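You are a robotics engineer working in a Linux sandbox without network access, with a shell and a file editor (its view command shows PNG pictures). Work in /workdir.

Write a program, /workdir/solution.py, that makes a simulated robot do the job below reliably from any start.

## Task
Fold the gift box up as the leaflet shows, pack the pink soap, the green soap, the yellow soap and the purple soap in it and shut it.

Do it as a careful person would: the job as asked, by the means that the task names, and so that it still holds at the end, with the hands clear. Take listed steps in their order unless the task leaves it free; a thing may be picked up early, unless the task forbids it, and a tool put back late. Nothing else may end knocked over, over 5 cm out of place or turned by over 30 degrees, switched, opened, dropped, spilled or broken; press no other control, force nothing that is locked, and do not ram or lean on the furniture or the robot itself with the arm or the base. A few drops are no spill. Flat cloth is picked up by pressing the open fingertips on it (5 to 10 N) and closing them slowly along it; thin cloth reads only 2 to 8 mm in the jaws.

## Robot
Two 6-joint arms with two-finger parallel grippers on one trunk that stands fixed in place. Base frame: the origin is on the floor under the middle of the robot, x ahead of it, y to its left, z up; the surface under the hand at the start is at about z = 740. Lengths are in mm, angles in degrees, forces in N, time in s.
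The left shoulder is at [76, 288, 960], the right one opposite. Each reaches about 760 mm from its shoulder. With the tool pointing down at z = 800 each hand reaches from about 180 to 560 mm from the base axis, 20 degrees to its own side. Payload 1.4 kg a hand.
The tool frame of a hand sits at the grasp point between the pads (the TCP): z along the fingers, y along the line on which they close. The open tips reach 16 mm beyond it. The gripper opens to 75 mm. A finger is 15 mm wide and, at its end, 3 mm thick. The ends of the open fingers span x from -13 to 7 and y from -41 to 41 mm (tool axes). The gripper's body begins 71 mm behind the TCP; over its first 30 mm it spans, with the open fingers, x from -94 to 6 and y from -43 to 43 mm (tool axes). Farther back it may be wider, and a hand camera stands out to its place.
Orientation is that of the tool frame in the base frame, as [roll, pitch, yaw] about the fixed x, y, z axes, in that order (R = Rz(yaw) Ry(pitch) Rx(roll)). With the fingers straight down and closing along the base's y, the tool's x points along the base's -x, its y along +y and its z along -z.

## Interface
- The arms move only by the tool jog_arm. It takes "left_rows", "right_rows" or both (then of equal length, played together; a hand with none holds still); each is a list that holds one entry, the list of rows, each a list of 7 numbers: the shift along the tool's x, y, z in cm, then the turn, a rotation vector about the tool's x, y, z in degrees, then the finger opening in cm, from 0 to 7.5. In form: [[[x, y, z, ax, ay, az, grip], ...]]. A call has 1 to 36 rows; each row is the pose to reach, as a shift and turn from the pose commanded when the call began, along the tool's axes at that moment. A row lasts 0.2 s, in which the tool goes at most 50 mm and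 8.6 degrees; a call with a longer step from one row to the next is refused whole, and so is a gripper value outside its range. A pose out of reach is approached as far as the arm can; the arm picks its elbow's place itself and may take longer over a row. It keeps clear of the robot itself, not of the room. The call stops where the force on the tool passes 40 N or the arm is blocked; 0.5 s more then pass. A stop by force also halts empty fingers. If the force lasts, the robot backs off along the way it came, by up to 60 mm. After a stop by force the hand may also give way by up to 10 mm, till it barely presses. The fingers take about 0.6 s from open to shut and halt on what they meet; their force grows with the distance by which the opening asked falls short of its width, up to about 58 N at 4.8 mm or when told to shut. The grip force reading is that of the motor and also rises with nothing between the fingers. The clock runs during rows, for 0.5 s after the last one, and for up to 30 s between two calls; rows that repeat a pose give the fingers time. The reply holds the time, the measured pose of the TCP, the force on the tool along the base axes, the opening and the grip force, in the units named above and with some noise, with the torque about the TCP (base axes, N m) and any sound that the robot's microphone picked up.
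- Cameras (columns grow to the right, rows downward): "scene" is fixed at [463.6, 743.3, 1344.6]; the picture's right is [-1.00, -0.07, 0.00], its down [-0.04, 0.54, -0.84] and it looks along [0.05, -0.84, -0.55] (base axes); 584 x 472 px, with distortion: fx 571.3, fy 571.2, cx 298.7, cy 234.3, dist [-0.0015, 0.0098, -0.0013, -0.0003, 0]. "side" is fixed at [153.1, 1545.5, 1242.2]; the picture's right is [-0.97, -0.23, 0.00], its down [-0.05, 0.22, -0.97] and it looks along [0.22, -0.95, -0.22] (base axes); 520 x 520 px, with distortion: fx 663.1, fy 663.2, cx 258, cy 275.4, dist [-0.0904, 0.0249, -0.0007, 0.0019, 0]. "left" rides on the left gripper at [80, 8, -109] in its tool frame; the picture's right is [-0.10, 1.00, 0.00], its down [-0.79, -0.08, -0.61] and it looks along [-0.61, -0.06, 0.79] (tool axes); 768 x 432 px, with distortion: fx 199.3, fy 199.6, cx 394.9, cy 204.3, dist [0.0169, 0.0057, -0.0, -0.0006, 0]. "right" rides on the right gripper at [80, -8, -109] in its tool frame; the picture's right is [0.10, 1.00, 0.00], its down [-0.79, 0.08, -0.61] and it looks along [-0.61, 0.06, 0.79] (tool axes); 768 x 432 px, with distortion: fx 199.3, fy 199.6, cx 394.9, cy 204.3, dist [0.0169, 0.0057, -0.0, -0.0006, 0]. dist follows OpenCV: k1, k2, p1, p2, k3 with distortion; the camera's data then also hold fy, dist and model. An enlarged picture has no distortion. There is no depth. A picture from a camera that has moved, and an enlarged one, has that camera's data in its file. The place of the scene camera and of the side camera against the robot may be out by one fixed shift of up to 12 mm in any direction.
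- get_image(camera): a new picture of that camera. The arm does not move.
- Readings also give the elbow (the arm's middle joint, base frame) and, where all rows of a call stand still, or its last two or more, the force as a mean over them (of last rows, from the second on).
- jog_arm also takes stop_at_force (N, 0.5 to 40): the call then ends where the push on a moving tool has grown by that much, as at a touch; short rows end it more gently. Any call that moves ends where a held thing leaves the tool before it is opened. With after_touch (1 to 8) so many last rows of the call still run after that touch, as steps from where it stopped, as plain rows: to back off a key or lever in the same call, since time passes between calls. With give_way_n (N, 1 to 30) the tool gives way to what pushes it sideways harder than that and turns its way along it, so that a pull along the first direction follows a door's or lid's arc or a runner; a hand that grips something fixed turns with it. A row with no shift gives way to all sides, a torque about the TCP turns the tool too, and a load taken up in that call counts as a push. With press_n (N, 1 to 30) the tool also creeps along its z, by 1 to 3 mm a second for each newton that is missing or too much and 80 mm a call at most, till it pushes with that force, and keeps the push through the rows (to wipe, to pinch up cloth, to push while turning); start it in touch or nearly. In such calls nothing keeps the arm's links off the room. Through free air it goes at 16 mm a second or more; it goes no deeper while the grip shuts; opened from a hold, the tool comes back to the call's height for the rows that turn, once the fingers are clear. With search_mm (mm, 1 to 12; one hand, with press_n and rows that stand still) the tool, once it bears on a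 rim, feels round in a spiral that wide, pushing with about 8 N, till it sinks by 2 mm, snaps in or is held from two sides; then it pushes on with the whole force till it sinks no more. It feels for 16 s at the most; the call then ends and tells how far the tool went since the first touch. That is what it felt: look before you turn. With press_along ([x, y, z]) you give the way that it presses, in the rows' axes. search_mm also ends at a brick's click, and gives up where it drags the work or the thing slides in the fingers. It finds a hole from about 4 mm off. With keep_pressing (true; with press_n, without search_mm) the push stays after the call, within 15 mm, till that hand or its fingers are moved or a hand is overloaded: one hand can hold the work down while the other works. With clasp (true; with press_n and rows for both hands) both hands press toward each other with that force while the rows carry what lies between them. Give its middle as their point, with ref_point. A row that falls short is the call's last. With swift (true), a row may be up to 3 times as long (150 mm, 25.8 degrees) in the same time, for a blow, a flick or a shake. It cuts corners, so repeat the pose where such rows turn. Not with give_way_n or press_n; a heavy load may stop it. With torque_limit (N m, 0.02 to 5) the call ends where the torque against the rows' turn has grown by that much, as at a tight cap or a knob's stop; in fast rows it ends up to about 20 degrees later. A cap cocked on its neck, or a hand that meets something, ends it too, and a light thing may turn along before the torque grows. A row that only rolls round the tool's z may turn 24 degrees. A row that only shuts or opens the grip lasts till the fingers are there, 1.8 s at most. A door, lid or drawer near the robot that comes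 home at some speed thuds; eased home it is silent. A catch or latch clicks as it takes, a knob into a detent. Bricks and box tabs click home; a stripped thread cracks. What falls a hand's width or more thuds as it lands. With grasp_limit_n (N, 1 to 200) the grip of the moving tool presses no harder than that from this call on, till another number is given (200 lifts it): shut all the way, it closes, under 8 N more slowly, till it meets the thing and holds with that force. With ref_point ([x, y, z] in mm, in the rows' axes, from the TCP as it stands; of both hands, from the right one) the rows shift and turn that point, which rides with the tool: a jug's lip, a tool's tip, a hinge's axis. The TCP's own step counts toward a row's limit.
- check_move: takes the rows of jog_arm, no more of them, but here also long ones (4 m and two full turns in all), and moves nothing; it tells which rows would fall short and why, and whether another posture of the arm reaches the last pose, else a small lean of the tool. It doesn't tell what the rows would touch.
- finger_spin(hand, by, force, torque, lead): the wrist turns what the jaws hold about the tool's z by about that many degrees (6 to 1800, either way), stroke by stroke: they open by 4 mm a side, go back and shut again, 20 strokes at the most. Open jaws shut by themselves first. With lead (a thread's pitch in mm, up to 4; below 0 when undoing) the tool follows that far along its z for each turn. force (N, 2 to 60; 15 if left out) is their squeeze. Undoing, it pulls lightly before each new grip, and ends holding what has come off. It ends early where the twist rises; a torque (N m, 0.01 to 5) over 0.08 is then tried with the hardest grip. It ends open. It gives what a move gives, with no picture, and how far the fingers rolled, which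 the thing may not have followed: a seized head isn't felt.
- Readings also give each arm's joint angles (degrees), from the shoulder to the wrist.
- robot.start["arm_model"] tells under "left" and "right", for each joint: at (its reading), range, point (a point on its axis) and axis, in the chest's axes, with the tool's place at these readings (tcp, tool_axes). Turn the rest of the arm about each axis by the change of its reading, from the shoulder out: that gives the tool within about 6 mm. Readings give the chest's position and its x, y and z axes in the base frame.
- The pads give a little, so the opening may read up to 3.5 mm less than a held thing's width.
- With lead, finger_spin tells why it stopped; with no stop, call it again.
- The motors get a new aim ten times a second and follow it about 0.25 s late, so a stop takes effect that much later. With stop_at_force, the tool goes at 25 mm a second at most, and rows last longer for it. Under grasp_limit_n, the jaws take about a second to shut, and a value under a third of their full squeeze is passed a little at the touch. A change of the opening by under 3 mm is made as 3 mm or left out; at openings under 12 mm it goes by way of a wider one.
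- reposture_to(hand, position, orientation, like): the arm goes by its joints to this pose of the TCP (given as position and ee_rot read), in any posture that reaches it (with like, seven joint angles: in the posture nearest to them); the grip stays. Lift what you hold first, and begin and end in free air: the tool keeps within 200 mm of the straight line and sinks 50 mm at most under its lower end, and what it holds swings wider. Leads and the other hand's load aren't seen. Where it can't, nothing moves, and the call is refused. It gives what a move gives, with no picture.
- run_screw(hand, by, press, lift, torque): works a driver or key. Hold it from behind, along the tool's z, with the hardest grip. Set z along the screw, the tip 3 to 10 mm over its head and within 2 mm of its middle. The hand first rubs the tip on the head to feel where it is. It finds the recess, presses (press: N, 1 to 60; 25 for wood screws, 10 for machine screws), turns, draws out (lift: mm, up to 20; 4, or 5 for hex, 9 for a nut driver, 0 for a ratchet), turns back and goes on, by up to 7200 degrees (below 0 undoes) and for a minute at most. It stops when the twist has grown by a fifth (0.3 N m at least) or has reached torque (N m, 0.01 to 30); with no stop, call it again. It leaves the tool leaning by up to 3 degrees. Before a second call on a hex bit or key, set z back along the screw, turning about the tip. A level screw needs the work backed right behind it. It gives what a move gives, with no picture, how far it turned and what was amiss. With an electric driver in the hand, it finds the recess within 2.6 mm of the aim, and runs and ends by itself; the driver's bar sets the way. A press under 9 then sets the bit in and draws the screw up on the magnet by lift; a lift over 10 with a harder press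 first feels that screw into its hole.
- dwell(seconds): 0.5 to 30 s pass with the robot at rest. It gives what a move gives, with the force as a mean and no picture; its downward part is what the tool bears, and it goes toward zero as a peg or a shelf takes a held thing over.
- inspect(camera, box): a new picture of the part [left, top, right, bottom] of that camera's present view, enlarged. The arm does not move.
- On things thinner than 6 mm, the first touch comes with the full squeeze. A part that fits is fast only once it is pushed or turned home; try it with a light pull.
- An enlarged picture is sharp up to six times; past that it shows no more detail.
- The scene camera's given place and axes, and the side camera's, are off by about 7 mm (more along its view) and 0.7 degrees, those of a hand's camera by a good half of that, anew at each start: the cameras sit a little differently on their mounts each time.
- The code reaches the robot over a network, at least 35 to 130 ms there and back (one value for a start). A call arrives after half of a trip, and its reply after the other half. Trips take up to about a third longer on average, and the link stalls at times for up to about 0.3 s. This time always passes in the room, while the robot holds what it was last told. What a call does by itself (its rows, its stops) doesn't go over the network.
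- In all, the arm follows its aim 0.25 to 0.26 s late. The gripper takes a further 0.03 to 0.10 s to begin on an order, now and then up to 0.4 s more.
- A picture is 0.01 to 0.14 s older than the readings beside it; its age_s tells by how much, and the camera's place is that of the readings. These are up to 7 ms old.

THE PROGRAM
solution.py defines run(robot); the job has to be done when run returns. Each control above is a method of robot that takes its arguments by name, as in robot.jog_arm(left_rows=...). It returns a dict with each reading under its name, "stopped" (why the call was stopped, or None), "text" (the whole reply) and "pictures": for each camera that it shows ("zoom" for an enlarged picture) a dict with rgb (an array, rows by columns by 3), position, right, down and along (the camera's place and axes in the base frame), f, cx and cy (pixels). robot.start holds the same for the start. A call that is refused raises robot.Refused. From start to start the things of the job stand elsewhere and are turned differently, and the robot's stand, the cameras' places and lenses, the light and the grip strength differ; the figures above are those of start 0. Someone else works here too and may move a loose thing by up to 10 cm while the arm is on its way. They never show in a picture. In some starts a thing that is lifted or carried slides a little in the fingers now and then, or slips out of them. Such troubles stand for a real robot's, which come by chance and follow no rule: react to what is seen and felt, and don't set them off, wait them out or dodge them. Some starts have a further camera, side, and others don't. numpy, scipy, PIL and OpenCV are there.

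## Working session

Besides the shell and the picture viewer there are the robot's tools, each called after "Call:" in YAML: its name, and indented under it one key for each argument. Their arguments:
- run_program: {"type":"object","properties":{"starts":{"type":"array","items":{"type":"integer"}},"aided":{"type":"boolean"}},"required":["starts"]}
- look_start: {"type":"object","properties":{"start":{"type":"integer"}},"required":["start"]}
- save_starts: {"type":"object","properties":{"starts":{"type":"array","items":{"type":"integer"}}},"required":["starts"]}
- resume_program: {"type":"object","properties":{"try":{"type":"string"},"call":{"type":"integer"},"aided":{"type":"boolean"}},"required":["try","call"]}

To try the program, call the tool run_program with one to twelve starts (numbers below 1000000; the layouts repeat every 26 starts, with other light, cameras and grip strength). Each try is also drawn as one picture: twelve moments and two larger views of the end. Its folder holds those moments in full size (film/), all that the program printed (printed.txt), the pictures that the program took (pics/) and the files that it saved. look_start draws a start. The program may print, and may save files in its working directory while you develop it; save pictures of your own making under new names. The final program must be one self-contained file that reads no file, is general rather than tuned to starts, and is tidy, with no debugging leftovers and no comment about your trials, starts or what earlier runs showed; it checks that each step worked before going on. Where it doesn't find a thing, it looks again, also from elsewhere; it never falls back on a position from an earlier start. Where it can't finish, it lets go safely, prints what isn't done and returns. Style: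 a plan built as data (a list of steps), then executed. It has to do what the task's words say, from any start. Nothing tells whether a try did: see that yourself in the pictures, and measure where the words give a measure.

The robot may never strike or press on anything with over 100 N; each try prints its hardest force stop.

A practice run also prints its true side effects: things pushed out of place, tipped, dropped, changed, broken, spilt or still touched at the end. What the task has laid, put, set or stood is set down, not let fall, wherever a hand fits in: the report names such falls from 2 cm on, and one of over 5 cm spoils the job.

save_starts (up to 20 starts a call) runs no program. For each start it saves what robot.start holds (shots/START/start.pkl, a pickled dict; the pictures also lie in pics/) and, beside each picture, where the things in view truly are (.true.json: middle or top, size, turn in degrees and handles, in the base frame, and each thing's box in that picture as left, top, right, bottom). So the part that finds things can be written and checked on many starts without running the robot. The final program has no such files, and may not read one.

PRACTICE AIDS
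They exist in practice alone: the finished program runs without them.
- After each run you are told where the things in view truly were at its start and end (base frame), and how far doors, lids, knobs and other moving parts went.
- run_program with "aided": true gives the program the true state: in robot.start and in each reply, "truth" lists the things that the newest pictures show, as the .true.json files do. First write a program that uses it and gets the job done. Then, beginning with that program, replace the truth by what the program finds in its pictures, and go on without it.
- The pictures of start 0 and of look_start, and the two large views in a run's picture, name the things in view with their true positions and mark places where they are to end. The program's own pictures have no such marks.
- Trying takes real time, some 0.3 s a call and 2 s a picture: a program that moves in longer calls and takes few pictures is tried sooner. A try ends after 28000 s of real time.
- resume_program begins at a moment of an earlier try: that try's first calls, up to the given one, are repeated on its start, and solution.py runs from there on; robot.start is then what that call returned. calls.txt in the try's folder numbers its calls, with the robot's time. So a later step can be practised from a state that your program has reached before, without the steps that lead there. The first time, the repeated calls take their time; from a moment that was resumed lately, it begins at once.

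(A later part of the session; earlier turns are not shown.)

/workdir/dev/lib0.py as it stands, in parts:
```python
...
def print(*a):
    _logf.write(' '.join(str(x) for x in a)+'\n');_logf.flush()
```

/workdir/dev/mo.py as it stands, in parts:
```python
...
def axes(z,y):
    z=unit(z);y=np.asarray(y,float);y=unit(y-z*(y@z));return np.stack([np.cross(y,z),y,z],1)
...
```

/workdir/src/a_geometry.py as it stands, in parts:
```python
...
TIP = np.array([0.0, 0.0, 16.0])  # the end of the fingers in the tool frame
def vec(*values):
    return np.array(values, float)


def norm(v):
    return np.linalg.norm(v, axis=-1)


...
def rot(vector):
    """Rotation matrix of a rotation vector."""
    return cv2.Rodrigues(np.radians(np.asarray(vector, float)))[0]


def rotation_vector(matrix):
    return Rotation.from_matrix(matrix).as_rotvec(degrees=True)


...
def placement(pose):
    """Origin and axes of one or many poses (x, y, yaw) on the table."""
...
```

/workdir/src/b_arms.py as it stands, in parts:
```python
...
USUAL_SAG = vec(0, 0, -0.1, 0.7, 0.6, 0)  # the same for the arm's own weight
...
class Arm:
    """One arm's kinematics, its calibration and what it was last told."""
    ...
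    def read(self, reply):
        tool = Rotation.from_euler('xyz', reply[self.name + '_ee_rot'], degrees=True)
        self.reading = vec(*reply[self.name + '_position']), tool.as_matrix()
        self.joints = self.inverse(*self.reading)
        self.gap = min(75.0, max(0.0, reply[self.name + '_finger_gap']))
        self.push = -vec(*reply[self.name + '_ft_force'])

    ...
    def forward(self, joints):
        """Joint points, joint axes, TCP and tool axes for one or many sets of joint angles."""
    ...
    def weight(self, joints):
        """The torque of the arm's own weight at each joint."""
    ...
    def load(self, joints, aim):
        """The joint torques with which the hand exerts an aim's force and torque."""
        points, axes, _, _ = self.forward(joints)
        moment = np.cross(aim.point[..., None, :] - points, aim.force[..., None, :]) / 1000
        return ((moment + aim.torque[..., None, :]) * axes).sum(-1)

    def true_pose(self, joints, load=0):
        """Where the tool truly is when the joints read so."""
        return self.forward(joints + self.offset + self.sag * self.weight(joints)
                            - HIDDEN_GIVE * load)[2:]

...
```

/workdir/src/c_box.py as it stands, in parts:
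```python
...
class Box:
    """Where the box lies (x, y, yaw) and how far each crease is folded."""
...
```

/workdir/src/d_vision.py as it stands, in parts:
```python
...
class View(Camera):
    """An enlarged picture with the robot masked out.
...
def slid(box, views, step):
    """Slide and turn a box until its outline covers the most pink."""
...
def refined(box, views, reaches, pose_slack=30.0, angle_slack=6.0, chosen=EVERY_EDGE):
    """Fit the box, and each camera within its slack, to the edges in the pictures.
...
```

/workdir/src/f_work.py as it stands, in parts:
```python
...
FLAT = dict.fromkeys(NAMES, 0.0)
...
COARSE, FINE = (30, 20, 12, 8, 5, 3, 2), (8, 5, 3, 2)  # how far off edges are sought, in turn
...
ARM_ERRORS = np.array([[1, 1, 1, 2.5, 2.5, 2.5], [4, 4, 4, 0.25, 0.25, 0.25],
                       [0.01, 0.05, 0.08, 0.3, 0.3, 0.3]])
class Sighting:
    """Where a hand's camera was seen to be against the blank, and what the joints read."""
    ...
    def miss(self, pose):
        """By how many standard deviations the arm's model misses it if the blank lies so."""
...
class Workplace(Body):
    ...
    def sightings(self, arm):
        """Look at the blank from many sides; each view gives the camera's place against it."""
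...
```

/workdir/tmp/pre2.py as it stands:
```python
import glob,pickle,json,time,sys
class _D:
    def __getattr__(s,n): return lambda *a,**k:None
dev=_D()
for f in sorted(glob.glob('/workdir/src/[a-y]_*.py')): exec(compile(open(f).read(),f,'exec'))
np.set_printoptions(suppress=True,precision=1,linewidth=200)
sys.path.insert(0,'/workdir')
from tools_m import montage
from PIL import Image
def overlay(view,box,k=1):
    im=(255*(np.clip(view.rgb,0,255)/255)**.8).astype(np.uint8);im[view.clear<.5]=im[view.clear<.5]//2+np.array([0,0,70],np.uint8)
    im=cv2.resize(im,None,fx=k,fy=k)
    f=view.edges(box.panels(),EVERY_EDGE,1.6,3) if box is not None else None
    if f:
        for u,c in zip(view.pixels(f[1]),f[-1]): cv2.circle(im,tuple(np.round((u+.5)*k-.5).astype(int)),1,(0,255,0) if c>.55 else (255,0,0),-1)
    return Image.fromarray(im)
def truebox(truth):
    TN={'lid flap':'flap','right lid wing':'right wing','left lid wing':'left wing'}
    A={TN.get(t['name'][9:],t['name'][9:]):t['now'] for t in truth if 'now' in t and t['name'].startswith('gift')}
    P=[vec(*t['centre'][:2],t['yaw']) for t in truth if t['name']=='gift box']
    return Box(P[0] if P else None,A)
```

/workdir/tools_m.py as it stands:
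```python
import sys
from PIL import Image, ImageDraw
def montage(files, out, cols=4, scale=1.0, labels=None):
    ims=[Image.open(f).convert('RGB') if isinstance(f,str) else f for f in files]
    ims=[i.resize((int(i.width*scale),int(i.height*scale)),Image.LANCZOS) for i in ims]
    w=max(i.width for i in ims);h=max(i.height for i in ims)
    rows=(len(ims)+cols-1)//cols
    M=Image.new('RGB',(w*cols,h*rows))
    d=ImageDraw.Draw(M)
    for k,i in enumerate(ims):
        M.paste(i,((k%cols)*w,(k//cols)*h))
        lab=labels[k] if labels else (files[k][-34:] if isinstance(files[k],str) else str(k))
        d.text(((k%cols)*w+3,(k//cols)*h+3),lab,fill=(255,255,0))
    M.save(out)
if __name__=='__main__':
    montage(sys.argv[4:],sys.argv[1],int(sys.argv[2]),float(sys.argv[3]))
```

```bash
cd /workdir; ls runs | tail -6; cat runs/060*/log.txt | head -150
```

```text
060_start0
060_start1
060_start11
060_start16
060_start24
060_start7
   9 survey [457.6  32.5  76.8] 671.0 583.0
  15 sighting left [455.8  19.   74.7] 371.0 344.0 [ 22.   23.  104.3  42.1  59.8 -77.2] [ 0.3  0.   0.8  1.1  0.  -0.3]
  18 sighting left [454.8  19.5  74.1] 282.0 252.0 [  30.6    9.1  147.6   -4.7   97.6 -108. ] [0.4 0.2 0.2 0.3 0.6 0. ]
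  21 sighting left [462.1  29.8  75.5] 87.0 80.0 [ 28.2  47.8  78.5  43.7 114.2 -99.4] [0.  0.9 0.8 0.2 0.5 0.2]
  24 sighting left [457.7  26.   75.3] 303.0 273.0 [ 14.4  59.6  43.9  77.   77.2 -72.1] [ 0.1  0.  -0.3 -0.2  0.3  0.1]
  27 sighting left [467.6  21.8  75.6] 311.0 285.0 [ 53.7  27.5 106.7  31.9 118.  -12.1] [-0.   0.1 -0.1  0.   0.4  0.4]
  30 sighting left [465.9  20.8  75.8] 212.0 195.0 [13.7 31.6 94.8 79.8 94.8  2.4] [0.1 0.1 0.2 0.2 0.  0.2]
  34 sighting left [471.4  30.3  76. ] 221.0 200.0 [52.6 60.  35.  74.1 86.4 54. ] [ 0.3  0.4  0.5  0.1 -0.1  0.3]
  39 sighting left [467.5  29.3  76.3] 354.0 334.0 [ 38.7  21.3 107.1  55.9  82.5 105.3] [0.1 0.5 0.2 0.2 0.2 0.2]
  41 sighting left [463.6  24.1  75.2] 279.0 276.0 [  7.8  13.1 132.1  17.9  68.   80.1] [-0.   0.5  0.2 -0.2  0.2  0.2]
  44 sighting left [469.8  24.9  75.4] 234.0 201.0 [ 43.3  31.2 114.2   5.2  71.9  67. ] [-0.1  0.5  0.5 -0.2  0.2  0.3]
  54 sighting right [460.   17.9  75.5] 299.0 259.0 [ 17.2  21.  109.9  39.7  63.6 -47.2] [ 0.4  0.4 -0.1  0.   0.1  0.5]
  58 sighting right [461.1  12.8  75.7] 320.0 288.0 [ 40.8  -7.4 136.6  30.4  90.4 -95.6] [0.3 0.5 0.6 0.4 0.4 0.3]
  61 sighting right [458.7  13.7  75.1] 279.0 270.0 [ 65.5  41.1  85.5  34.8 113.9 -95.7] [0.  0.5 0.1 0.1 0.5 0.3]
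  64 sighting right [466.3  14.3  74.2] 313.0 303.0 [ 30.   44.6  70.3  73.7  86.4 -98.1] [-0.1 -0.3 -0.8 -0.2  0.  -0. ]
  67 sighting right [455.3  16.6  75.3] 266.0 259.0 [ 37.6  65.7  30.4  67.9  77.  -66.8] [ 0.2 -0.1 -0.9  0.9  0.   0.6]
  72 sighting right [453.1  19.4  74.9] 270.0 250.0 [ 55.4  66.   37.4  78.3 115.2  20.5] [0.2 0.9 0.5 0.8 0.6 0.6]
  75 sighting right [463.6  18.9  74.6] 212.0 181.0 [32.  47.1 72.8 63.4 65.5 62.2] [0.2 0.7 0.5 0.4 0.7 0.3]
  79 sighting right [455.4  19.3  75.3] 165.0 163.0 [ 58.7  51.7  72.1  23.5 101.5  91.7] [ 0.1  0.2 -0.3  0.5  0.4  0.3]
  82 sighting right [463.7  17.5  75.2] 203.0 185.0 [ 36.8  37.8 105.2  14.7  63.3  98. ] [ 0.2  0.  -0.6 -0.5  0.4 -0.1]
  86 sighting right [460.3  22.2  75.2] 289.0 256.0 [ 38.8  16.4 106.   53.7 106.   41.1] [-0.2  0.5  0.5 -0.2  0.4  0.4]
  89 calibrated [465.9  18.4  76. ] truth [457.  23.  77.] [2.4 1.4 3.1 3.4 4.  2.8 2.8 3.3 3.  3.  1.5 3.4 4.4 2.6 1.5 1.7 2.4 2.7 1.9] 
 [[ 1.2 -1.   0.4 -3.   2.   1.2  3.2  0.3 -0.8 -0.4 -0.  -0.   0.   0.1  0.1 -0.1 -0.  -0. ]
 [-0.2 -0.3 -0.  -1.1  1.5 -1.9 -3.4 -1.5  5.8  0.   0.2 -0.   0.   0.   0.   0.1 -0.1  0. ]]
  89 scene [ 17.  -18.6  10.8] [-0.1 -0.3 -0.7] 244.0 227.0
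  89 real 120.8
 101 hover left [-1.6 -0.1  0.4]
 101 settled [-1.6 -0.1  0.4] [-0.1  0.4 -0.8  0.3  0.1 -0.1]
 102 press left 0 [-1.5  0.5  0.9] [ 2.7 -1.3 -0.1] lean 0.0
 103 press left 5 [-2.1 -0.1  1.2] [ 2.5 -2.3 -6.9] lean 0.0
 104 press left 12 [-2.3  0.2  2.2] [  3.5  -2.1 -13.6] lean 0.0
 105 press left 24 [-3.8  2.   2.4] [ -0.    1.5 -27.2] lean 0.0
 118 hover right [-2.3  0.7 -0.9]
 121 settled [ 0.  -0.   0.5] [-0.2 -1.1  0.3 -0.1  0.3 -0.2]
 122 press right 0 [0.6 0.3 4.7] [0.9 0.7 0.4] lean 0.0
 122 press right 5 [-0.6 -0.2  1. ] [ 7.8  5.6 -4.9] lean 0.0
 123 press right 12 [-0.4  0.   2. ] [ -1.3  -3.  -11.4] lean 0.0
 125 press right 24 [-0.6  0.   2.9] [  2.    1.6 -24.9] lean 0.0
 131 real 164.9
   6 survey [431.8 248.5  -0.2] 883.0 781.0
  11 sighting left [422.5 249.9  -0.8] 229.0 224.0 [  3.1  24.7 109.1  31.4 121.  -27.4] [-0.2  0.3  0.2  0.1  0.2 -0.2]
  14 sighting left [429.7 246.6  -1. ] 291.0 286.0 [ 33.5   6.7 139.2  21.4 119.5 -84.2] [0.4 0.2 0.2 0.5 0.  0.2]
  17 sighting left [439.9 257.6   0. ] 259.0 252.0 [  6.3 -14.1 138.3  51.2  94.5 -95. ] [ 0.3 -0.1  0.2  0.2  0.1  0.4]
  20 sighting left [433.3 255.1  -0.9] 212.0 209.0 [  1.5  58.4  52.   76.5 110.7 -94.5] [0.2 0.3 0.2 0.3 0.4 0. ]
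  26 sighting left [418.  261.1  -0.4] 272.0 233.0 [-34.1  20.4 124.3  27.9  60.   -2. ] [0.1 0.3 0.1 0.3 0.3 0.4]
  30 sighting left [418.5 246.5  -1.1] 145.0 144.0 [ 22.7  26.2 118.7   2.5  81.3  68.2] [ 0.2  0.5  0.5 -0.1  0.5  0.1]
  33 sighting left [423.1 245.   -1.1] 302.0 297.0 [ -7.9  -0.5 157.4  -3.7  70.6 104.7] [ 0.2  0.2  0.1  0.1  0.3 -0. ]
  36 sighting left [426.  238.4  -1.5] 302.0 282.0 [ 18.4   6.3 119.9  54.7  90.   93.7] [-0.1  0.   0.1  0.3  0.1  0.3]
  40 sighting left [426.5 250.5  -1.1] 224.0 217.0 [-8.3 51.4 74.9 64.  57.3 86.1] [0.2 0.4 0.4 0.6 0.2 0.5]
  44 sighting left [423.2 245.8  -1.3] 290.0 286.0 [38.6 48.1 66.  65.8 93.8 42.9] [0.1 0.3 0.3 0.1 0.2 0.1]
  55 sighting right [424.1 262.5   0.2] 297.0 219.0 [ 46.9  58.3  44.7  71.1  70.7 -37.9] [0.  0.5 0.5 0.2 0.3 0.1]
  57 sighting right [422.9 265.6   0.4] 275.0 240.0 [ 56.8  48.6  66.6  40.6  81.7 -13.4] [0.  0.6 0.1 0.  0.2 0.3]
  60 sighting right [421.9 261.   -0. ] 162.0 106.0 [ 65.1  51.5  63.6  63.9 115.1 -29.1] [0.1 0.4 0.4 0.2 0.1 0.3]
  64 sighting right [432.9 264.3  -0.7] 343.0 290.0 [ 47.8  28.7 108.   17.   66.7 -66.4] [0.2 0.5 0.3 0.2 0.3 0.2]
  67 sighting right [423.2 256.9   0.1] 363.0 347.0 [ 65.4  41.1  86.   34.5 114.2 -95.6] [0.1 0.5 0.6 0.4 0.1 0.4]
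  69 sighting right [427.6 255.9  -0.6] 288.0 261.0 [  49.2   41.9   69.9   72.2   93.7 -107.9] [ 0.2 -0.  -0.1  0.1  0.4  0.5]
  76 sighting right [422.8 262.4   0.4] 278.0 269.0 [ 55.5  66.4  37.4  78.7 115.6  20.8] [0.1 0.4 0.5 0.4 0.2 0.3]
  79 sighting right [431.2 254.2  -0.5] 348.0 314.0 [31.9 47.  73.  63.2 65.4 62.2] [0.2 0.6 0.3 0.3 0.5 0.3]
  82 sighting right [427.7 262.3   1. ] 346.0 282.0 [52.6 60.7 46.2 49.6 72.8 87. ] [ 0.2  0.3  0.1 -0.   0.3  0.3]
  84 sighting right [427.  261.3   0.5] 281.0 231.0 [ 58.8  51.9  72.9  23.3 101.6  91.9] [0.1 0.7 0.3 0.3 0.2 0. ]
  91 calibrated [420.2 251.3  -0.3] truth [432. 251.   0.] [2.8 3.9 1.2 4.1 6.2 3.8 1.9 2.7 3.1 4.4 2.4 2.2 2.4 2.1 2.7 2.9 3.6 2.6 2.  1.7] 
 [[-0.2 -0.9  1.1  1.5 -0.2  0.5 -7.7 -4.  11.   0.2 -0.1  0.  -0.   0.   0.1 -0.1 -0.6  0. ]
 [ 0.3 -0.3  0.1  2.7  1.7  0.4  1.8 -1.9  1.3  0.3  0.2  0.   0.   0.1  0.1  0.4 -0.1  0. ]]
  91 scene [-9.6  9.6  3.2] [0.8 0.7 0.5] 453.0 453.0
  91 real 123.4
 102 hover left [-1.3  0.  -0.7]
 102 settled [-1.3  0.  -0.7] [-0.  -0.2  0.2 -0.4  0.  -0.1]
 103 press left 0 [-1.8 -0.1  0.1] [ 2.  -1.  -2.1] lean 0.0
 104 press left 5 [-1.6  1.1 -0.1] [ 3.1 -0.1 -7.2] lean 0.0
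 105 press left 12 [-1.3  0.3  0. ] [  1.3   0.6 -12.8] lean 0.0
 106 press left 24 [-1.   0.3 -0.9] [  0.3  -0.9 -24.8] lean 0.0
 112 far
 113 real 144.8
   6 survey [584.7 195.6  41.5] 480.0 336.0
  10 sighting left [572.8 177.8  38.8] 260.0 255.0 [  3.   24.8 108.7  32.1 120.9 -27.5] [-0.1  0.2  0.5  0.8  0.3 -0.1]
  14 sighting left [573.1 171.3  38.1] 370.0 298.0 [  2.4  -1.4 138.6  16.4  77.8 -60.5] [-0.   0.2  0.2  0.2  0.1  0.2]
  17 sighting left [579.8 165.8  37.8] 367.0 322.0 [ 33.8   7.1 139.2  21.  119.7 -84.2] [0.1 0.1 0.2 0.5 0.1 0.2]
  20 sighting left [589.  183.4  38.9] 297.0 278.0 [ 28.3  48.2  78.3  43.9 114.6 -99.1] [0.1 0.5 0.5 0.1 0.3 0.3]
  24 sighting left [573.6 183.5  39. ] 278.0 243.0 [ -7.2  54.5  49.3  70.5  62.1 -61. ] [-0.   0.3  0.6  0.4  0.1  0.1]
  28 sighting left [568.3 169.5  39. ] 375.0 295.0 [-34.   20.5 124.1  27.8  59.7  -1.6] [ 0.3  0.4  0.2  0.1  0.  -0. ]
  33 sighting left [584.3 177.5  38.9] 305.0 261.0 [ 38.4  57.2  52.7  65.7 100.3  46. ] [-0.1  0.2  0.1  0.2  0.2  0.1]
  38 sighting left [577.7 177.9  38.9] 231.0 217.0 [-3.9 44.1 72.5 61.  75.5 99.4] [0.1 0.4 0.  0.  0.  0.3]
  41 sighting left [579.6 168.   38.9] 336.0 277.0 [ 17.1  18.1 111.6  50.7  90.2 108.9] [-0.1  0.2  0.4  0.4  0.1  0.2]
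  43 sighting left [575.1 161.9  38.1] 274.0 243.0 [ -8.1  -0.4 157.1  -3.4  70.5 104.6] [0.1 0.2 0.5 0.4 0.3 0.2]
  56 sighting right [582.  172.9  39.7] 286.0 280.0 [  34.2   38.5   89.1   42.7   83.3 -105.1] [ 0.   0.5  0.8 -0.1  0.3  0.3]
  58 sighting right [581.3 168.5  38.9] 229.0 223.0 [ 50.8  56.4  55.   69.   90.5 -61.4] [-0.1  0.2 -0.4 -0.5  0.4  0.1]
  60 sighting right [577.5 174.5  39.7] 298.0 274.0 [ 37.7  65.9  30.4  67.6  77.1 -66.4] [ 0.1 -0.3 -1.   0.5  0.2  0.2]
  63 sighting right [578.  172.7  39.6] 271.0 227.0 [ 51.   49.9  68.6  41.7  78.2 -53.4] [-0.   0.2 -0.6 -0.3  0.1  0.3]
  67 sighting right [581.9 175.6  39.8] 150.0 133.0 [ 55.6  66.7  36.6  79.1 115.6  20.8] [ 0.1  0.1 -0.2 -0.   0.2  0.3]
  70 sighting right [587.2 177.1  39.4] 306.0 275.0 [33.8 63.1 36.9 79.1 90.  23. ] [ 0.1  0.3  0.1 -0.2  0.1  0.2]
  72 sighting right [584.9 180.   39.9] 325.0 276.0 [36.6 51.5 64.  53.8 91.8 28.3] [0.2 0.5 0.1 0.1 0.3 0.1]
  76 sighting right [581.5 174.4  40. ] 203.0 160.0 [59.3 60.1 55.7 33.7 75.7 61.1] [-0.1 -0.1 -0.8  0.6  0.1  0.3]
  78 sighting right [586.8 175.8  40.4] 265.0 220.0 [ 58.7  51.5  73.6  22.7 101.4  92. ] [ 0.1  0.3 -0.4 -0.4  0.4  0. ]
  82 sighting right [591.8 172.8  39.9] 287.0 265.0 [ 36.9  38.2 104.5  15.2  63.3  98. ] [ 0.4  0.4  0.1 -0.1  0.4 -0.1]
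  89 calibrated [581.8 174.5  40.8] truth [577. 180.  41.] [2.5 1.2 1.5 2.5 2.4 3.2 3.9 1.7 1.9 1.4 2.4 1.9 2.7 1.7 2.7 1.8 1.7 2.7 4.1 2.4] 
 [[ 1.4 -1.1  0.7 -1.9  2.5  3.2 -4.   0.8  1.7  0.  -0.1 -0.   0.   0.1  0.  -0.3 -0.7  0. ]
 [ 0.2 -0.9  0.8 -1.3  1.7 -2.   2.7 -2.2 -0.5  0.4 -0.2 -0.  -0.   0.1  0.1  0.1 -0.   0. ]]
  89 scene [ -2.6 -12.5   4.1] [-0.3  1.  -0.6] 160.0 84.0
  89 real 148.4
 105 hover left [-3.1 -0.6 -4.1]
 107 settled [-0.9 -0.2 -0.4] [-0.1 -0.5 -1.   0.6  0.4 -0. ]
 108 press left 0 [ 4.4 -0.3 10. ] [-0.1  0.4 -0.8] lean 0.0
 109 press left 5 [0.1 3.7 0.6] [ 5.7 -1.1 -4.8] lean 0.0
 110 press left 12 [-0.4  1.8  1.7] [  2.5  -0.6 -12.3] lean 0.0
 111 press left 24 [0.  0.8 3.8] [  0.4   0.6 -21.7] lean 0.0
 121 far
 121 real 174.6
   6 survey [531.8 180.4 -67.1] 851.0 656.0
  11 sighting left [531.8 177.8 -67.6] 378.0 306.0 [ -5.   46.1  78.6  55.8  56.8 -87.5] [ 0.   0.3  0.9 -0.9  0.1  0.5]
  14 sighting left [533.1 183.  -67.9] 282.0 219.0 [-13.9  24.  115.8  13.7  71.3 -77.1] [0.2 0.4 0.4 0.4 0.1 0.2]
  17 sighting left [536.3 184.5 -68.5] 290.0 273.0 [ 27.2  40.   90.4  34.  110.5 -82.7] [0.1 0.7 0.5 0.1 0.4 0.4]
  20 sighting left [523.3 192.9 -68. ] 141.0 126.0 [  1.3  58.   52.4  76.6 111.  -94.8] [-0.   0.8  0.7  0.2  0.1  0.1]
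  23 sighting left [532.4 181.2 -68.6] 316.0 312.0 [ 33.8   7.3 139.2  20.7 119.3 -84.1] [ 0.1  0.7  0.2 -0.2  0.5  0. ]
  30 sighting left [544.7 175.4 -68.6] 314.0 268.0 [ 43.9  54.5  57.4  59.6 108.2  56.3] [ 0.2  0.2 -0.3 -0.3  0.2  0.2]
  35 sighting left [533.7 186.8 -67.5] 318.0 287.0 [-8.3 51.5 74.9 64.9 57.2 85.6] [ 0.1  0.4  0.3 -0.3  0.2  0.3]
  38 sighting left [535.  185.6 -68. ] 252.0 227.0 [ 19.9  22.2 114.7  54.5 112.4  70. ] [-0.   0.3  0.5  0.5  0.3  0.2]
  42 sighting left [534.8 181.9 -67.9] 379.0 376.0 [-15.   10.9 134.9  43.7  65.8  70.2] [ 0.2 -0.1 -0.   0.1  0.2 -0.1]
  44 sighting left [537.6 178.  -69.3] 331.0 221.0 [ 10.5   2.5 146.7   1.3  71.1 103.2] [0.4 0.  0.2 0.5 0.5 0.2]
  57 sighting right [548.5 179.2 -69.4] 279.0 243.0 [  39.5   43.6   76.4   40.3  111.4 -104. ] [ 0.1  0.2 -0.   0.5  0.3  0.4]
  60 sighting right [539.2 185.1 -68.7] 371.0 244.0 [ 42.6  29.7 100.   25.2  81.7 -76.2] [0.  0.6 0.5 0.6 0.3 0. ]
  62 sighting right [538.9 178.1 -69.8] 278.0 219.0 [ 51.1  49.6  68.   42.2  78.2 -53.1] [-0.1  0.8  0.8  0.3  0.3  0. ]
  65 sighting right [514.4 218.3 -76.5] 199.0 76.0 [ 50.3  48.8  68.7  76.8  91.3 -57.5] [-0.   0.5 -0.2  0.7  0.3 -0. ]
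  67 sighting right [541.5 181.3 -69.8] 338.0 293.0 [ 37.6  65.1  33.1  65.9  77.2 -66.7] [ 0.   0.6  1.7 -1.2  0.3 -0.1]
  72 sighting right [541.6 179.4 -77.1] 145.0 95.0 [ 55.6  67.2  36.1  79.5 115.5  21. ] [ 0.  -0.4 -0.7 -0.4  0.3  0. ]
  75 sighting right [544.7 175.  -70. ] 323.0 251.0 [ 46.8  46.7  71.7  49.1 101.   50.3] [ 0.1  0.2 -0.5 -0.2  0.2  0.4]
  78 sighting right [545.5 182.9 -69.5] 323.0 309.0 [23.  61.8 47.4 62.2 68.8 57.7] [0.1 0.3 0.1 0.  0.1 0.3]
  81 sighting right [532.6 177.7 -69.1] 136.0 71.0 [52.7 61.9 44.2 50.5 72.9 87. ] [ 0.  -0.9 -1.9  0.9  0.1  0.2]
  83 sighting right [546.2 180.4 -69.2] 318.0 266.0 [ 29.7  36.9 100.3  22.9  68.5  57.7] [-0.2  0.7  1.3  1.4  0.4  0.1]
  89 calibrated [529.5 188.3 -66.8] truth [532. 185. -67.] [ 2.7  3.3  2.1  4.   2.4  3.1  2.4  4.4  3.2  3.4  2.9  2.1  3.3  2.1 37.7  3.8  2.1  1.4] 
 [[ 0.2 -0.7  0.6  0.2  1.7  1.4  2.3  4.  -9.2  0.2 -0.5 -0.  -0.   0.1  0.1 -0.  -1.   0. ]
 [ 1.3 -0.1  0.  -0.7  2.1 -2.5  0.8  0.5 -7.3 -0.5 -0.2 -0.  -0.   0.   0.1  0.5 -0.1 -0. ]]
  89 scene [-1.5  8.6  1.7] [0.2 0.7 0.3] 453.0 453.0
  89 real 117.0
 100 hover left [-1.5 -0.7 -1.3]
 102 settled [ 0.3  0.1 -0.9] [-0.1 -0.3 -0.4  0.3 -0.1 -0.3]
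 103 press left 0 [ 2.  -0.8  2.7] [ 0.4  0.8 -0.4] lean 0.0
 104 press left 5 [ 1.  -1.1  0.1] [-4.6  0.8 -4.4] lean 0.0
 105 press left 12 [ 0.9 -2.4 -0.1] [ -2.2   0.3 -13. ] lean 0.0
 106 press left 24 [ 0.5 -0.6 -0.3] [  0.8   0.6 -25. ] lean 0.0
 112 far
 114 real 141.8
   8 survey [500.  111.6 -22.9] 491.0 407.0
  14 sighting left [507.4 112.  -22.1] 305.0 265.0 [ -4.8  45.7  78.6  56.1  56.9 -87.4] [-0.1  0.7  0.9 -0.5  0.2  0.6]
  17 sighting left [497.9 108.9 -22.9] 284.0 279.0 [ 30.1  37.1  89.2  26.8 107.  -74.7] [-0.1  0.5  0.2  0.4  0.1  0.2]
  21 sighting left [503.2 113.2 -22.2] 110.0 105.0 [  1.4  57.9  52.7  76.1 110.8 -94.8] [ 0.   0.9  0.9  0.7  0.3 -0. ]
  24 sighting left [504.9 111.5 -22.2] 224.0 223.0 [   7.    15.9  141.1    3.2  119.  -103.7] [ 0.2 -0.  -0.   0.3  0.1  0.3]
  29 sighting left [507.3 119.3 -22.1] 314.0 266.0 [-12.8  25.8 113.1  15.8  71.8   3. ] [ 0.2  0.6  0.2 -0.2  0.5  0.1]
  33 sighting left [501.6 112.1 -23. ] 191.0 179.0 [ 19.4  22.3 112.9  64.7 115.3  37. ] [ 0.3 -0.2  0.5  0.6  0.1  0.4]
  38 sighting left [498.7 117.5 -22.6] 274.0 264.0 [-8.3 52.  73.8 64.4 57.4 85.5] [ 0.1 -0.1 -0.7  0.3  0.3  0.4]
  43 sighting left [499.4 109.3 -23. ] 345.0 292.0 [44.8 51.4 52.7 76.7 93.9 35.1] [-0.1  0.5  0.3  0.3  0.1  0.4]
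```

```bash
cd /workdir; cat >> tmp/pre2.py <<'E'
def loadview(d,n):
    v=pickle.load(open(f'{d}/v{n:03d}.pkl','rb'));pic={**v['pic'],'rgb':cv2.imdecode(v['pic']['rgb'],1)}
    w=View(pic,v['eye'],v['axes'],v['balls'],v['slack']);w.meta=v;w.raw=pic['rgb'];return w
def hist(d):
    f=open(d+'/hist.pkl','rb');o=[]
    while 1:
        try:o.append(pickle.load(f))
        except EOFError:return o
def start_of(d): return pickle.load(open('/workdir/shots/%d/start.pkl'%(int(d.split('start')[1].split('_')[0].strip('/'))%26),'rb'))
TRUE={0:(457,23,77),1:(432,251,0),2:(391,85,-64),3:(444,163,23),4:(421,198,48),5:(440,179,-9),6:(402,166,21),7:(490,179,-90),8:(437,77,-89),9:(417,64,5),10:(470,127,79),11:(577,180,41),12:(432,240,-13),13:(454,32,5),14:(505,203,132),15:(499,68,-8),16:(532,185,-67),17:(481,248,95),18:(452,226,32),19:(477,80,-42),20:(494,29,-27),21:(415,97,-96),22:(401,130,-90),23:(475,98,102),24:(502,113,-23),25:(475,129,-21)}
E
grep -c sighting runs/060_start24/log.txt; grep "sighting right" runs/060_start24/log.txt | cut -c1-60; grep -E "calibrated|scene|press" runs/060_start7/log.txt | cut -c1-100
cat > tmp/t.py <<'E'
exec(open('/workdir/tmp/pre2.py').read())
ims=[]
for d,ns in(('runs/060_start24',(1,3,15,16)),('runs/060_start11',(1,24))):
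    for n in ns:
        try: v=loadview(d,n)
        except: continue
        b=Box(vec(*TRUE[int(d.split('start')[1])]),FLAT);b,_=refined(slid(b,[v],24),[v],COARSE,angle_slack=.01);ims.append(overlay(v,b));print(v.rgb.shape,v.focal,v.centre)
montage(ims,'tmp/a.png',2,.9)
E
python3 tmp/t.py
```

```text
20
  62 sighting right [504.7 112.5 -26.2] 184.0 121.0 [ 30.3  
  64 sighting right [539.8 145.  -24.9] 277.0 70.0 [ 46.8  4
  67 sighting right [493.1 136.4 -26.2] 194.0 101.0 [ 55.5  
  71 sighting right [483.9 106.  -25.5] 226.0 131.0 [59.1 59
  74 sighting right [503.3 117.2 -26.7] 267.0 267.0 [22.8 61
  78 sighting right [508.4 129.6 -23.9] 211.0 90.0 [ 43.4  3
  81 sighting right [499.5 141.2 -26.6] 313.0 120.0 [ 36.7  
  88 sighting right [503.4 116.2 -26.6] 294.0 239.0 [ 42.4  
  92 sighting right [535.6 155.5 -28.3] 312.0 153.0 [ 42.4  
  94 sighting right [516.3 148.5 -26.1] 244.0 92.0 [  47.6  
 100 calibrated [491.3 192.  -88.2] truth [490. 179. -90.] [ 1.3  3.   3.1  1.5  2.4  4.1  4.   1.7 
 100 scene [-24.1   2.8  10.9] [-0.3  0.4  1.2] 281.0 265.0
 112 press left 0 [ 1.  -0.1  1.9] [-0.2  0.1 -1.2] lean 0.0
 114 press left 5 [ 1.  -0.4  1. ] [-1.3  0.3 -6.7] lean 0.0
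 114 press left 12 [0.9 0.  1.3] [  0.5   0.4 -12.4] lean 0.0
 116 press left 24 [0.8 0.5 1.4] [  1.3  -0.7 -25.2] lean 0.0
(475, 584, 3) 536.9 [298.4 235.3]
(435, 768, 3) 206.3 [391.1 206.4]
(435, 768, 3) 206.3 [391.1 206.4]
(435, 768, 3) 206.3 [391.1 206.4]
(475, 584, 3) 641.0 [298.3 235.3]
(475, 584, 3) 1151.5 [396.4 259.3]
```

View /workdir/tmp/a.png

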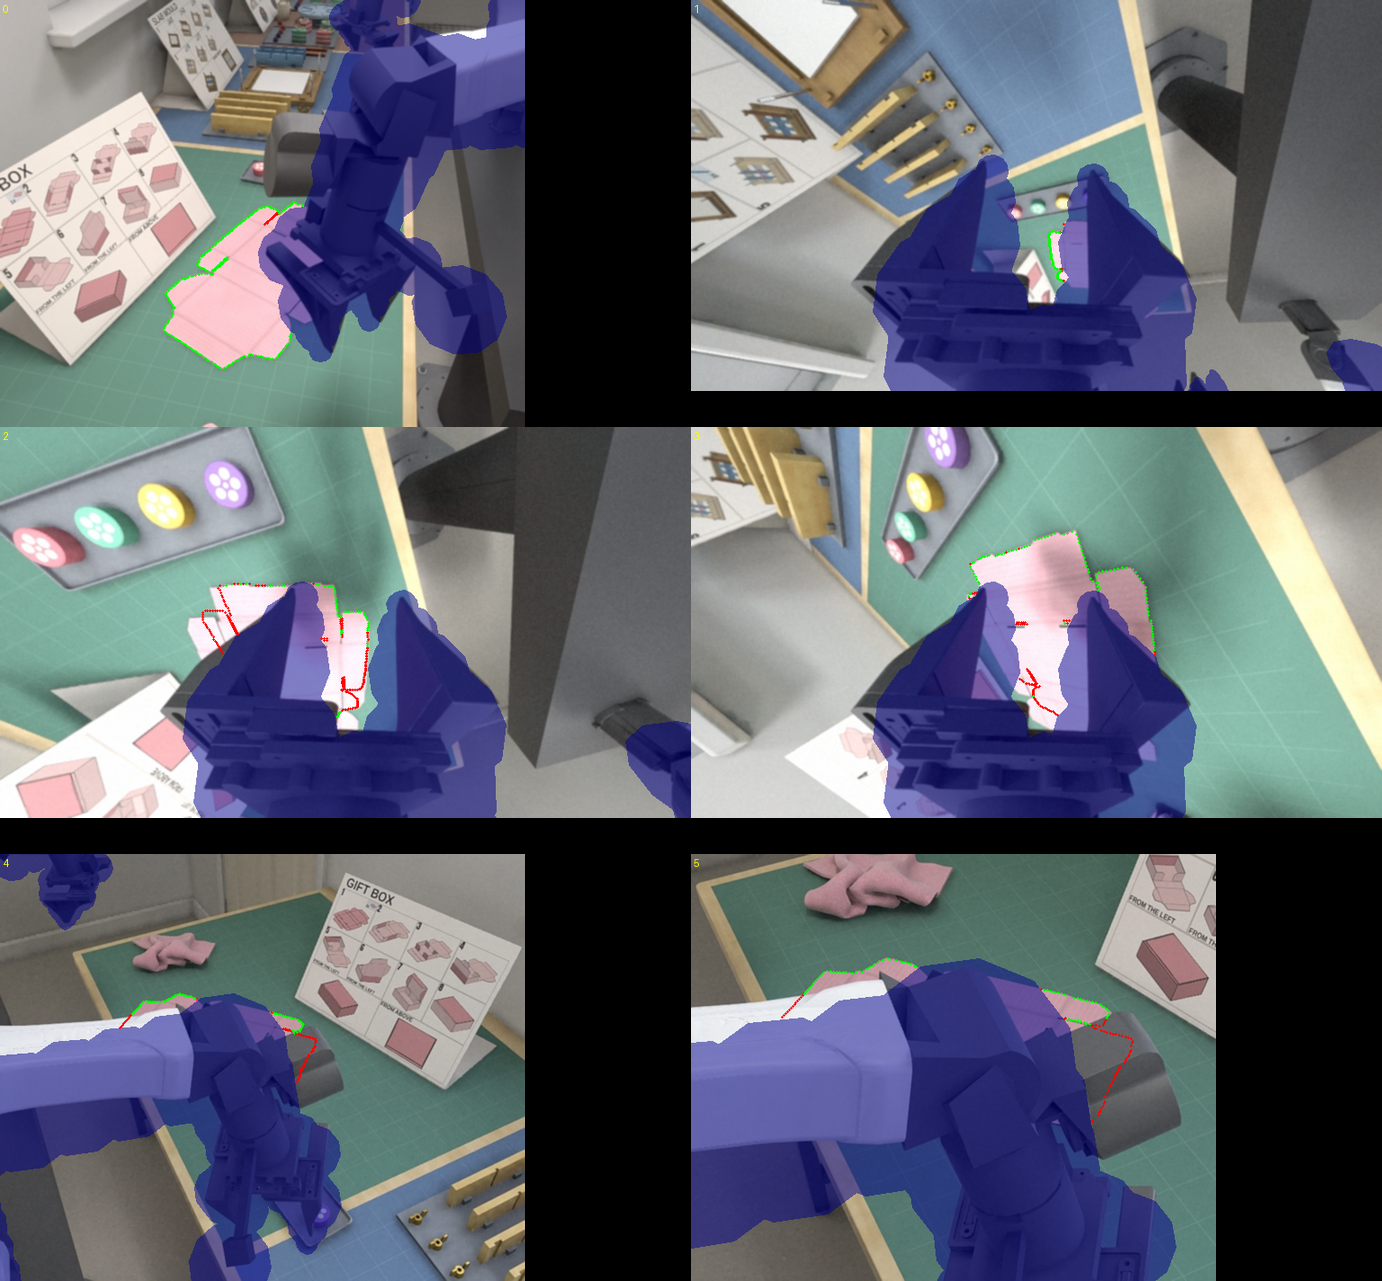

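```bash
cd /workdir; cat > tmp/t.py <<'E'
exec(open('/workdir/tmp/pre2.py').read())
np.set_printoptions(precision=2)
def load(d):
    st=start_of(d);arms=[Arm(h,st) for h in('left','right')];F=[]
    for a,part in zip(arms,pickle.load(open(d+'/sightings.pkl','rb'))):
        for n,j,e,ax,p,wh in part:
            s=Sighting.__new__(Sighting);s.arm,s.joints,s.eye,s.axes,s.pose,s.whiten=a,j,e,ax,p,wh;F.append(s)
    return arms,F,vec(*TRUE[int(d.split('start')[1])])
def solve(arms,F,T,tight,E=ARM_ERRORS):
    def f(v):
        for a,e in zip(arms,v[3:].reshape(2,3,6)): a.offset,a.mount,a.sag=e[0],e[1],e[2]+USUAL_SAG
        return np.r_[v[:3]*tight,v[3:]/np.tile(E.ravel(),2),np.ravel([s.miss(T+v[:3]) for s in F])]
    r=least_squares(f,np.zeros(39),loss='soft_l1',f_scale=2);f(r.x);return r
if __name__=='__main__':
  for d in sorted(glob.glob('runs/060*')):
    if d.endswith('24'): continue
    arms,F,T=load(d);o=[]
    for tight in(0,3):
        r=solve(arms,F,T,tight);org,B=placement(T+r.x[:3]);tips=[]
        for s in F:
            p,R=s.arm.true_pose(s.joints);tips.append(B.T@(p+R@TIP-org))
        o.append(np.array(tips));print(d[9:],tight,'cost %.0f'%r.cost,r.x[:3],'\n',np.c_[r.x[3:].reshape(2,18)[:,:9],r.x[3:].reshape(2,18)[:,13:17]])
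    print('   tip diff',(o[0]-o[1])[:10].mean(0),(o[0]-o[1])[10:].mean(0),norm(o[0]-o[1]).max().round(1))
E
python3 tmp/t.py
```

```text
start0 0 cost 69 [ 8.9  -4.56 -0.95] 
 [[ 1.18 -1.    0.36 -3.03  1.97  1.19  3.16  0.26 -0.83  0.05  0.11 -0.15 -0.02]
 [-0.17 -0.3  -0.01 -1.05  1.52 -1.85 -3.37 -1.48  5.78  0.04  0.05  0.09 -0.07]]
start0 3 cost 120 [ 6.01 -0.42 -0.51] 
 [[ 1.   -2.03  1.63 -3.44  2.    1.43  3.71  0.11 -1.26  0.09  0.1  -0.2   0.14]
 [ 0.39 -0.23 -0.1  -0.97  1.52 -1.75 -3.43 -1.38  6.06  0.04  0.04  0.08 -0.07]]
   tip diff [0.18 0.89 0.13] [ 0.19  0.03 -0.28] 3.2
start1 0 cost 89 [-11.84   0.28  -0.28] 
 [[-0.25 -0.86  1.12  1.54 -0.21  0.52 -7.73 -4.   10.97  0.04  0.07 -0.07 -0.6 ]
 [ 0.33 -0.29  0.1   2.7   1.69  0.42  1.76 -1.94  1.3   0.06  0.08  0.41 -0.11]]
start1 3 cost 150 [-9.81 -0.09 -0.38] 
 [[-0.23 -0.49  0.69  1.73 -0.22  0.44 -7.91 -3.97 11.72  0.02  0.05 -0.   -0.73]
 [ 0.15 -0.05 -0.15  2.81  1.69  0.35  1.69 -1.87  1.43  0.05  0.06  0.46 -0.13]]
   tip diff [ 0.46  0.01 -0.74] [ 0.13  0.08 -0.05] 1.4
start11 0 cost 64 [ 4.82 -5.54 -0.21] 
 [[ 1.39 -1.11  0.75 -1.91  2.53  3.16 -4.04  0.81  1.67  0.07  0.04 -0.26 -0.71]
 [ 0.15 -0.94  0.78 -1.34  1.74 -1.97  2.66 -2.18 -0.55  0.07  0.06  0.07 -0.04]]
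start11 3 cost 87 [ 1.22 -0.38  0.37] 
 [[ 0.93 -1.62  1.65 -2.62  2.54  3.28 -3.81  1.41 -1.06  0.08  0.12 -0.36 -0.65]
 [ 0.63 -0.65  0.5  -1.25  1.73 -2.06  2.54 -2.24 -0.78  0.06  0.05  0.12 -0.1 ]]
   tip diff [-0.99  1.22  2.48] [ 0.06 -0.07  0.28] 4.2
start16 0 cost 227 [-2.54  3.33  0.19] 
 [[ 0.17 -0.74  0.57  0.15  1.67  1.41  2.26  4.03 -9.18  0.06  0.08 -0.02 -0.97]
 [ 1.28 -0.13  0.   -0.74  2.07 -2.46  0.83  0.52 -7.29  0.02  0.07  0.52 -0.06]]
start16 3 cost 234 [-0.42  0.21 -0.11] 
 [[ 0.48 -0.37  0.02  0.59  1.66  1.42  2.17  4.05 -7.81  0.05  0.02  0.12 -1.04]
 [ 0.95 -0.28  0.19 -0.81  2.06 -2.5   0.87  0.56 -7.47  0.02  0.09  0.46 -0.05]]
   tip diff [ 0.45  0.37 -1.18] [ 0.04 -0.16  0.08] 2.1
start7 0 cost 217 [ 1.29 12.95  1.81] 
 [[-2.09 -0.99  1.03 -0.31 -1.1  -1.74  1.71 -2.2  -0.09  0.05  0.04 -0.14 -0.73]
 [ 2.1  -1.34  1.43 -4.92  1.01 -0.8  -0.74 -2.72  5.2   0.06  0.05 -0.24 -0.05]]
start7 3 cost 275 [0.57 5.49 1.02] 
 [[-1.14 -0.82  0.87 -0.21 -1.11 -1.61  1.63 -2.16  0.23  0.04  0.02 -0.11 -0.79]
 [ 1.82 -3.19  3.19 -5.4   1.12 -0.36 -0.37 -3.02  5.95  0.11  0.11 -0.45  0.18]]
   tip diff [ 0.38  0.19 -0.26] [ 0.33 -0.52 -0.99] 3.6
```

```bash
cd /workdir; cp tmp/t.py tmp/cal3.py; cat > tmp/t.py <<'E'
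__name__='x';exec(open('/workdir/tmp/cal3.py').read())
import itertools
S={'off':[1,1,1,2.5,2.5,2.5],'mount':[4,4,4,.25,.25,.25],'sag':[.01,.05,.08,.5,.5,.5],'lash':[.2,.2,.2,.3,.3,.3],'base':[5,5,5,.5,.5,.01],'len':[2,2,2,2,.01,.01],'tilt':[.3]*6}
def fit(d,terms,tight):
    arms,F,T=load(d);out=[]
    for a in arms:
        G=[s for s in F if s.arm is a];J=np.array([s.joints for s in G]);W=a.weight(J);keep=np.ones(len(G),bool)
        def f(v):
            P={k:np.zeros(6) for k in S};P.update(zip(terms,v[3:].reshape(-1,6)))
            q=J+P['off']+(USUAL_SAG+P['sag'])*W+P['lash']*np.tanh(W/.05)
            pts,ax,tcp,tool=a.forward(q)
            for k,(i,j) in enumerate(((1,2),(2,3),(3,4))): u=pts[:,j]-pts[:,i];tcp=tcp+u/norm(u)[:,None]*P['len'][k]
            Q=rot(P['base'][3:]);tcp=(tcp-a.base)@Q.T+a.base+P['base'][:3];tool=Q@tool
            e=tcp+tool@(a.camera[0]+P['mount'][:3]);A=tool@rot(P['mount'][3:])@a.camera[1];o=[];org,B=placement(T+v[:3])
            for s,ee,AA in zip(G,e,A):
                so,sB=placement(s.pose);bk=sB@B.T;o.append(s.whiten@np.r_[so+bk@(ee-org)-s.eye,rotation_vector(bk@AA@s.axes.T)])
            return np.r_[v[:3]*tight,v[3:]/np.concatenate([S[k] for k in terms]),np.ravel(np.array(o)*keep[:,None])]
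        n=3+6*len(terms);r=least_squares(f,np.zeros(n),loss='soft_l1',f_scale=2);keep=norm(r.fun[n:].reshape(-1,6))<12;r=least_squares(f,r.x);out.append(r)
    return out
D=[d for d in sorted(glob.glob('runs/060*')) if not d.endswith('24')]
for terms in(['off','mount'],['off','mount','sag'],['off','mount','lash'],['off','mount','sag','lash'],['off','mount','sag','base'],['off','mount','sag','len']):
    R=[fit(d,terms,2.5) for d in D];print(terms,[[round(r.cost) for r in x] for x in R])
    if terms[-1] in('base',) or len(terms)==4 and terms[-1]=='lash':
        for x in R: print('    ',x[0].x[-12:],x[1].x[-12:])
E
python3 tmp/t.py
```

```text
['off', 'mount'] [[150, 61], [256, 94], [129, 41], [101, 18], [70, 183]]
['off', 'mount', 'sag'] [[99, 39], [226, 75], [62, 34], [69, 16], [45, 122]]
['off', 'mount', 'lash'] [[142, 58], [218, 78], [118, 40], [76, 18], [52, 175]]
['off', 'mount', 'sag', 'lash'] [[97, 38], [211, 75], [61, 33], [63, 16], [40, 121]]
     [-0.    0.11  0.2   0.07  0.1   0.    0.   -0.1   0.08 -0.11  0.08  0.  ] [ 0.    0.07  0.11  0.2  -0.33  0.01  0.   -0.04  0.03 -0.1   0.1   0.05]
     [-0.   -0.   -0.02 -0.57 -1.    0.01  0.    0.02 -0.02  0.41 -0.23  0.06] [-0.    0.02 -0.    0.49 -0.43  0.01  0.    0.04 -0.05  0.09  0.01  0.06]
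     [ 0.    0.07  0.14 -0.58 -0.34  0.    0.   -0.06  0.06  0.06 -0.11  0.03] [ 0.    0.05  0.06  0.3  -0.3   0.01  0.   -0.03  0.03 -0.08  0.02  0.08]
     [ 0.    0.05  0.01 -0.49 -0.25  0.   -0.   -0.01  0.01  0.24 -0.23  0.  ] [-0.    0.03  0.04 -0.09 -0.08 -0.   -0.   -0.02  0.01 -0.01  0.07 -0.  ]
     [ 0.    0.05  0.07 -0.59 -0.36  0.   -0.   -0.03  0.02  0.22 -0.18  0.  ] [-0.    0.19  0.11 -0.39 -0.05  0.01  0.   -0.16  0.14 -0.01  0.03  0.05]
['off', 'mount', 'sag', 'base'] [[22, 21], [30, 24], [22, 22], [42, 13], [19, 28]]
     [ -0.     0.06   0.09  -0.2    0.37   0.   -11.86  -1.31  -1.2    0.01  -0.89  -0.  ] [ 0.    0.04  0.05 -0.05  0.11  0.01 -3.21 -0.34  0.97 -0.27 -0.49  0.  ]
     [ 0.    0.02  0.07 -0.09  0.29  0.   10.3  -1.59 -0.56 -0.18 -1.27  0.  ] [-0.    0.06  0.05  0.23  0.11  0.01 10.24  1.9  -1.39 -0.06 -0.78  0.  ]
     [-0.    0.06  0.07 -0.27 -0.13  0.01 -6.46  1.27  0.73 -0.28 -0.55 -0.  ] [-0.    0.03  0.05 -0.03 -0.1   0.01 -2.56  3.1   3.55 -0.27 -0.44  0.  ]
     [ 0.    0.06  0.06 -0.03  0.17 -0.    2.77 -1.86 -0.72 -0.07 -1.03 -0.  ] [ 0.    0.03  0.04 -0.22  0.31  0.   -0.4   2.38  0.91  0.03 -0.31  0.  ]
     [ 0.    0.05  0.05 -0.1   0.14  0.    2.05  0.16 -0.34  0.14 -0.94  0.  ] [ -0.     0.05   0.06  -0.14   0.09   0.   -13.76  -2.52   2.88  -0.31  -0.79   0.  ]
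['off', 'mount', 'sag', 'len'] [[63, 32], [205, 50], [38, 31], [69, 15], [45, 64]]
```

```bash
cd /workdir; python3 - <<'E'
import pickle
st=pickle.load(open('shots/0/start.pkl','rb'));print(st['arm_model']['left'])
s=open('tmp/t.py').read()
s=s.replace("'tilt':[.3]*6}","'tilt':[.01,.01,.01,1,1,.01],'shift':[6,6,6,.01,.01,.01],'twist':[1,1,1,1,.01,.01],'bx':[8,.01,.01,.01,1,.01]}")
s=s.replace("            Q=rot(P['base'][3:])","""            for k,(i,j) in enumerate(((1,2),(2,3),(3,4))):
                u=pts[:,j]-pts[:,i];Q=Rotation.from_rotvec(u/norm(u)[:,None]*P['twist'][k],degrees=True).as_matrix();tcp=np.einsum('nij,nj->ni',Q,tcp-pts[:,i])+pts[:,i];tool=Q@tool
            P['base']=P['base']+P['tilt']+P['shift']+P['bx']
            Q=rot(P['base'][3:])""")
s=s[:s.index('for terms in')]+'''for terms in(['tilt'],['shift'],['twist'],['bx'],['base','twist']):
  for tight in (2.5,.1):
    R=[fit(d,['off','mount','sag']+terms,tight) for d in D];print(terms,tight,[[round(r.cost) for r in x] for x in R])
    if terms[-1] in('bx',):
        for x in R: print('    ',x[0].x[[0,1,2,-6,-2,3,4]],x[1].x[[0,1,2,-6,-2,3,4]])
'''
open('tmp/t.py','w').write(s)
E
python3 tmp/t.py
```

```text
{'at': [35.6, 24.28, 0.0, 81.29, 74.72, 90.35, 35.69], 'range': [[-148.0, 173.0], [-88.0, 118.0], [0.0, 0.0], [2.0, 175.0], [-88.0, 88.0], [2.0, 178.0], [-118.0, 118.0]], 'point': [[60.0, 300.0, -40.9], [76.2, 288.3, 0.0], [76.2, 288.3, 0.0], [164.5, 225.1, 240.7], [369.5, 78.4, 232.7], [401.3, 55.6, 158.5], [369.2, 78.9, 123.4]], 'axis': [[0.0, 0.0, -1.0], [0.5822, 0.8131, 0.0], [0.0, 0.0, 0.0], [0.5822, 0.8131, 0.0], [0.5822, 0.8131, 0.0], [0.8131, -0.5822, -0.005], [0.0005, -0.0079, 1.0]], 'slides': [False, False, False, False, False, False, False], 'tcp': [325.1, 79.8, -7.6], 'tool_axes': [[-1.0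, -0.0014, 0.0005], [-0.0014, 1.0, 0.0079], [-0.0005, 0.0079, -1.0]]}
['tilt'] 2.5 [[86, 26], [130, 62], [56, 24], [47, 15], [21, 100]]
['tilt'] 0.1 [[19, 21], [26, 20], [20, 22], [40, 13], [17, 24]]
['shift'] 2.5 [[41, 33], [73, 35], [32, 31], [60, 14], [40, 48]]
['shift'] 0.1 [[39, 33], [72, 34], [31, 30], [59, 14], [40, 45]]
['twist'] 2.5 [[95, 37], [223, 71], [61, 27], [65, 15], [43, 114]]
['twist'] 0.1 [[34, 32], [70, 29], [30, 24], [55, 13], [38, 34]]
['bx'] 2.5 [[20, 22], [29, 21], [26, 24], [41, 14], [18, 26]]
     [  0.03   0.06  -0.48 -11.75  -0.97   0.58  -0.16] [ 0.01  0.   -0.08 -3.41 -0.72  0.67  0.01]
     [-0.03  0.06 -0.32 10.47 -1.34 -0.25  0.79] [-0.03 -0.01 -0.32 12.78 -0.9   0.41  0.14]
     [ 0.02 -0.02  0.28 -6.56 -0.5   0.75 -0.53] [-0.   -0.08  0.59  1.06 -0.63  0.79 -0.31]
     [-0.01  0.04 -0.22  3.17 -1.08  0.57  0.32] [-0.01 -0.06  0.32  2.01 -0.34  0.83 -0.4 ]
     [-0.   -0.01 -0.    1.93 -1.06 -0.37  0.11] [  0.04   0.01   0.21 -16.21  -1.04   0.31  -0.51]
['bx'] 0.1 [[18, 22], [28, 20], [26, 23], [41, 13], [18, 24]]
     [ 7.62  1.19 -0.34 -4.88 -0.97  0.42 -0.17] [ 3.01 -1.85 -0.35 -1.92 -0.73  0.41  0.01]
     [-6.28  1.83 -0.05  4.02 -1.34 -0.53  0.78] [-4.36 -3.8  -0.94  2.79 -0.92 -0.18  0.14]
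     [ 4.7   4.94  0.83 -3.01 -0.51  0.21 -0.51] [ 1.01 -3.2   0.28 -0.65 -0.62  0.45 -0.33]
     [-1.38  4.    0.26  0.88 -1.08  0.09  0.32] [ 0.93 -3.81 -0.09 -0.59 -0.34  0.39 -0.44]
     [-1.73 -3.13 -0.42  1.1  -1.06  0.05  0.11] [ 8.37  2.52  0.53 -5.36 -1.03  0.62 -0.48]
['base', 'twist'] 2.5 [[20, 21], [29, 22], [21, 20], [40, 12], [18, 26]]
['base', 'twist'] 0.1 [[17, 21], [27, 19], [20, 19], [40, 12], [18, 22]]
```

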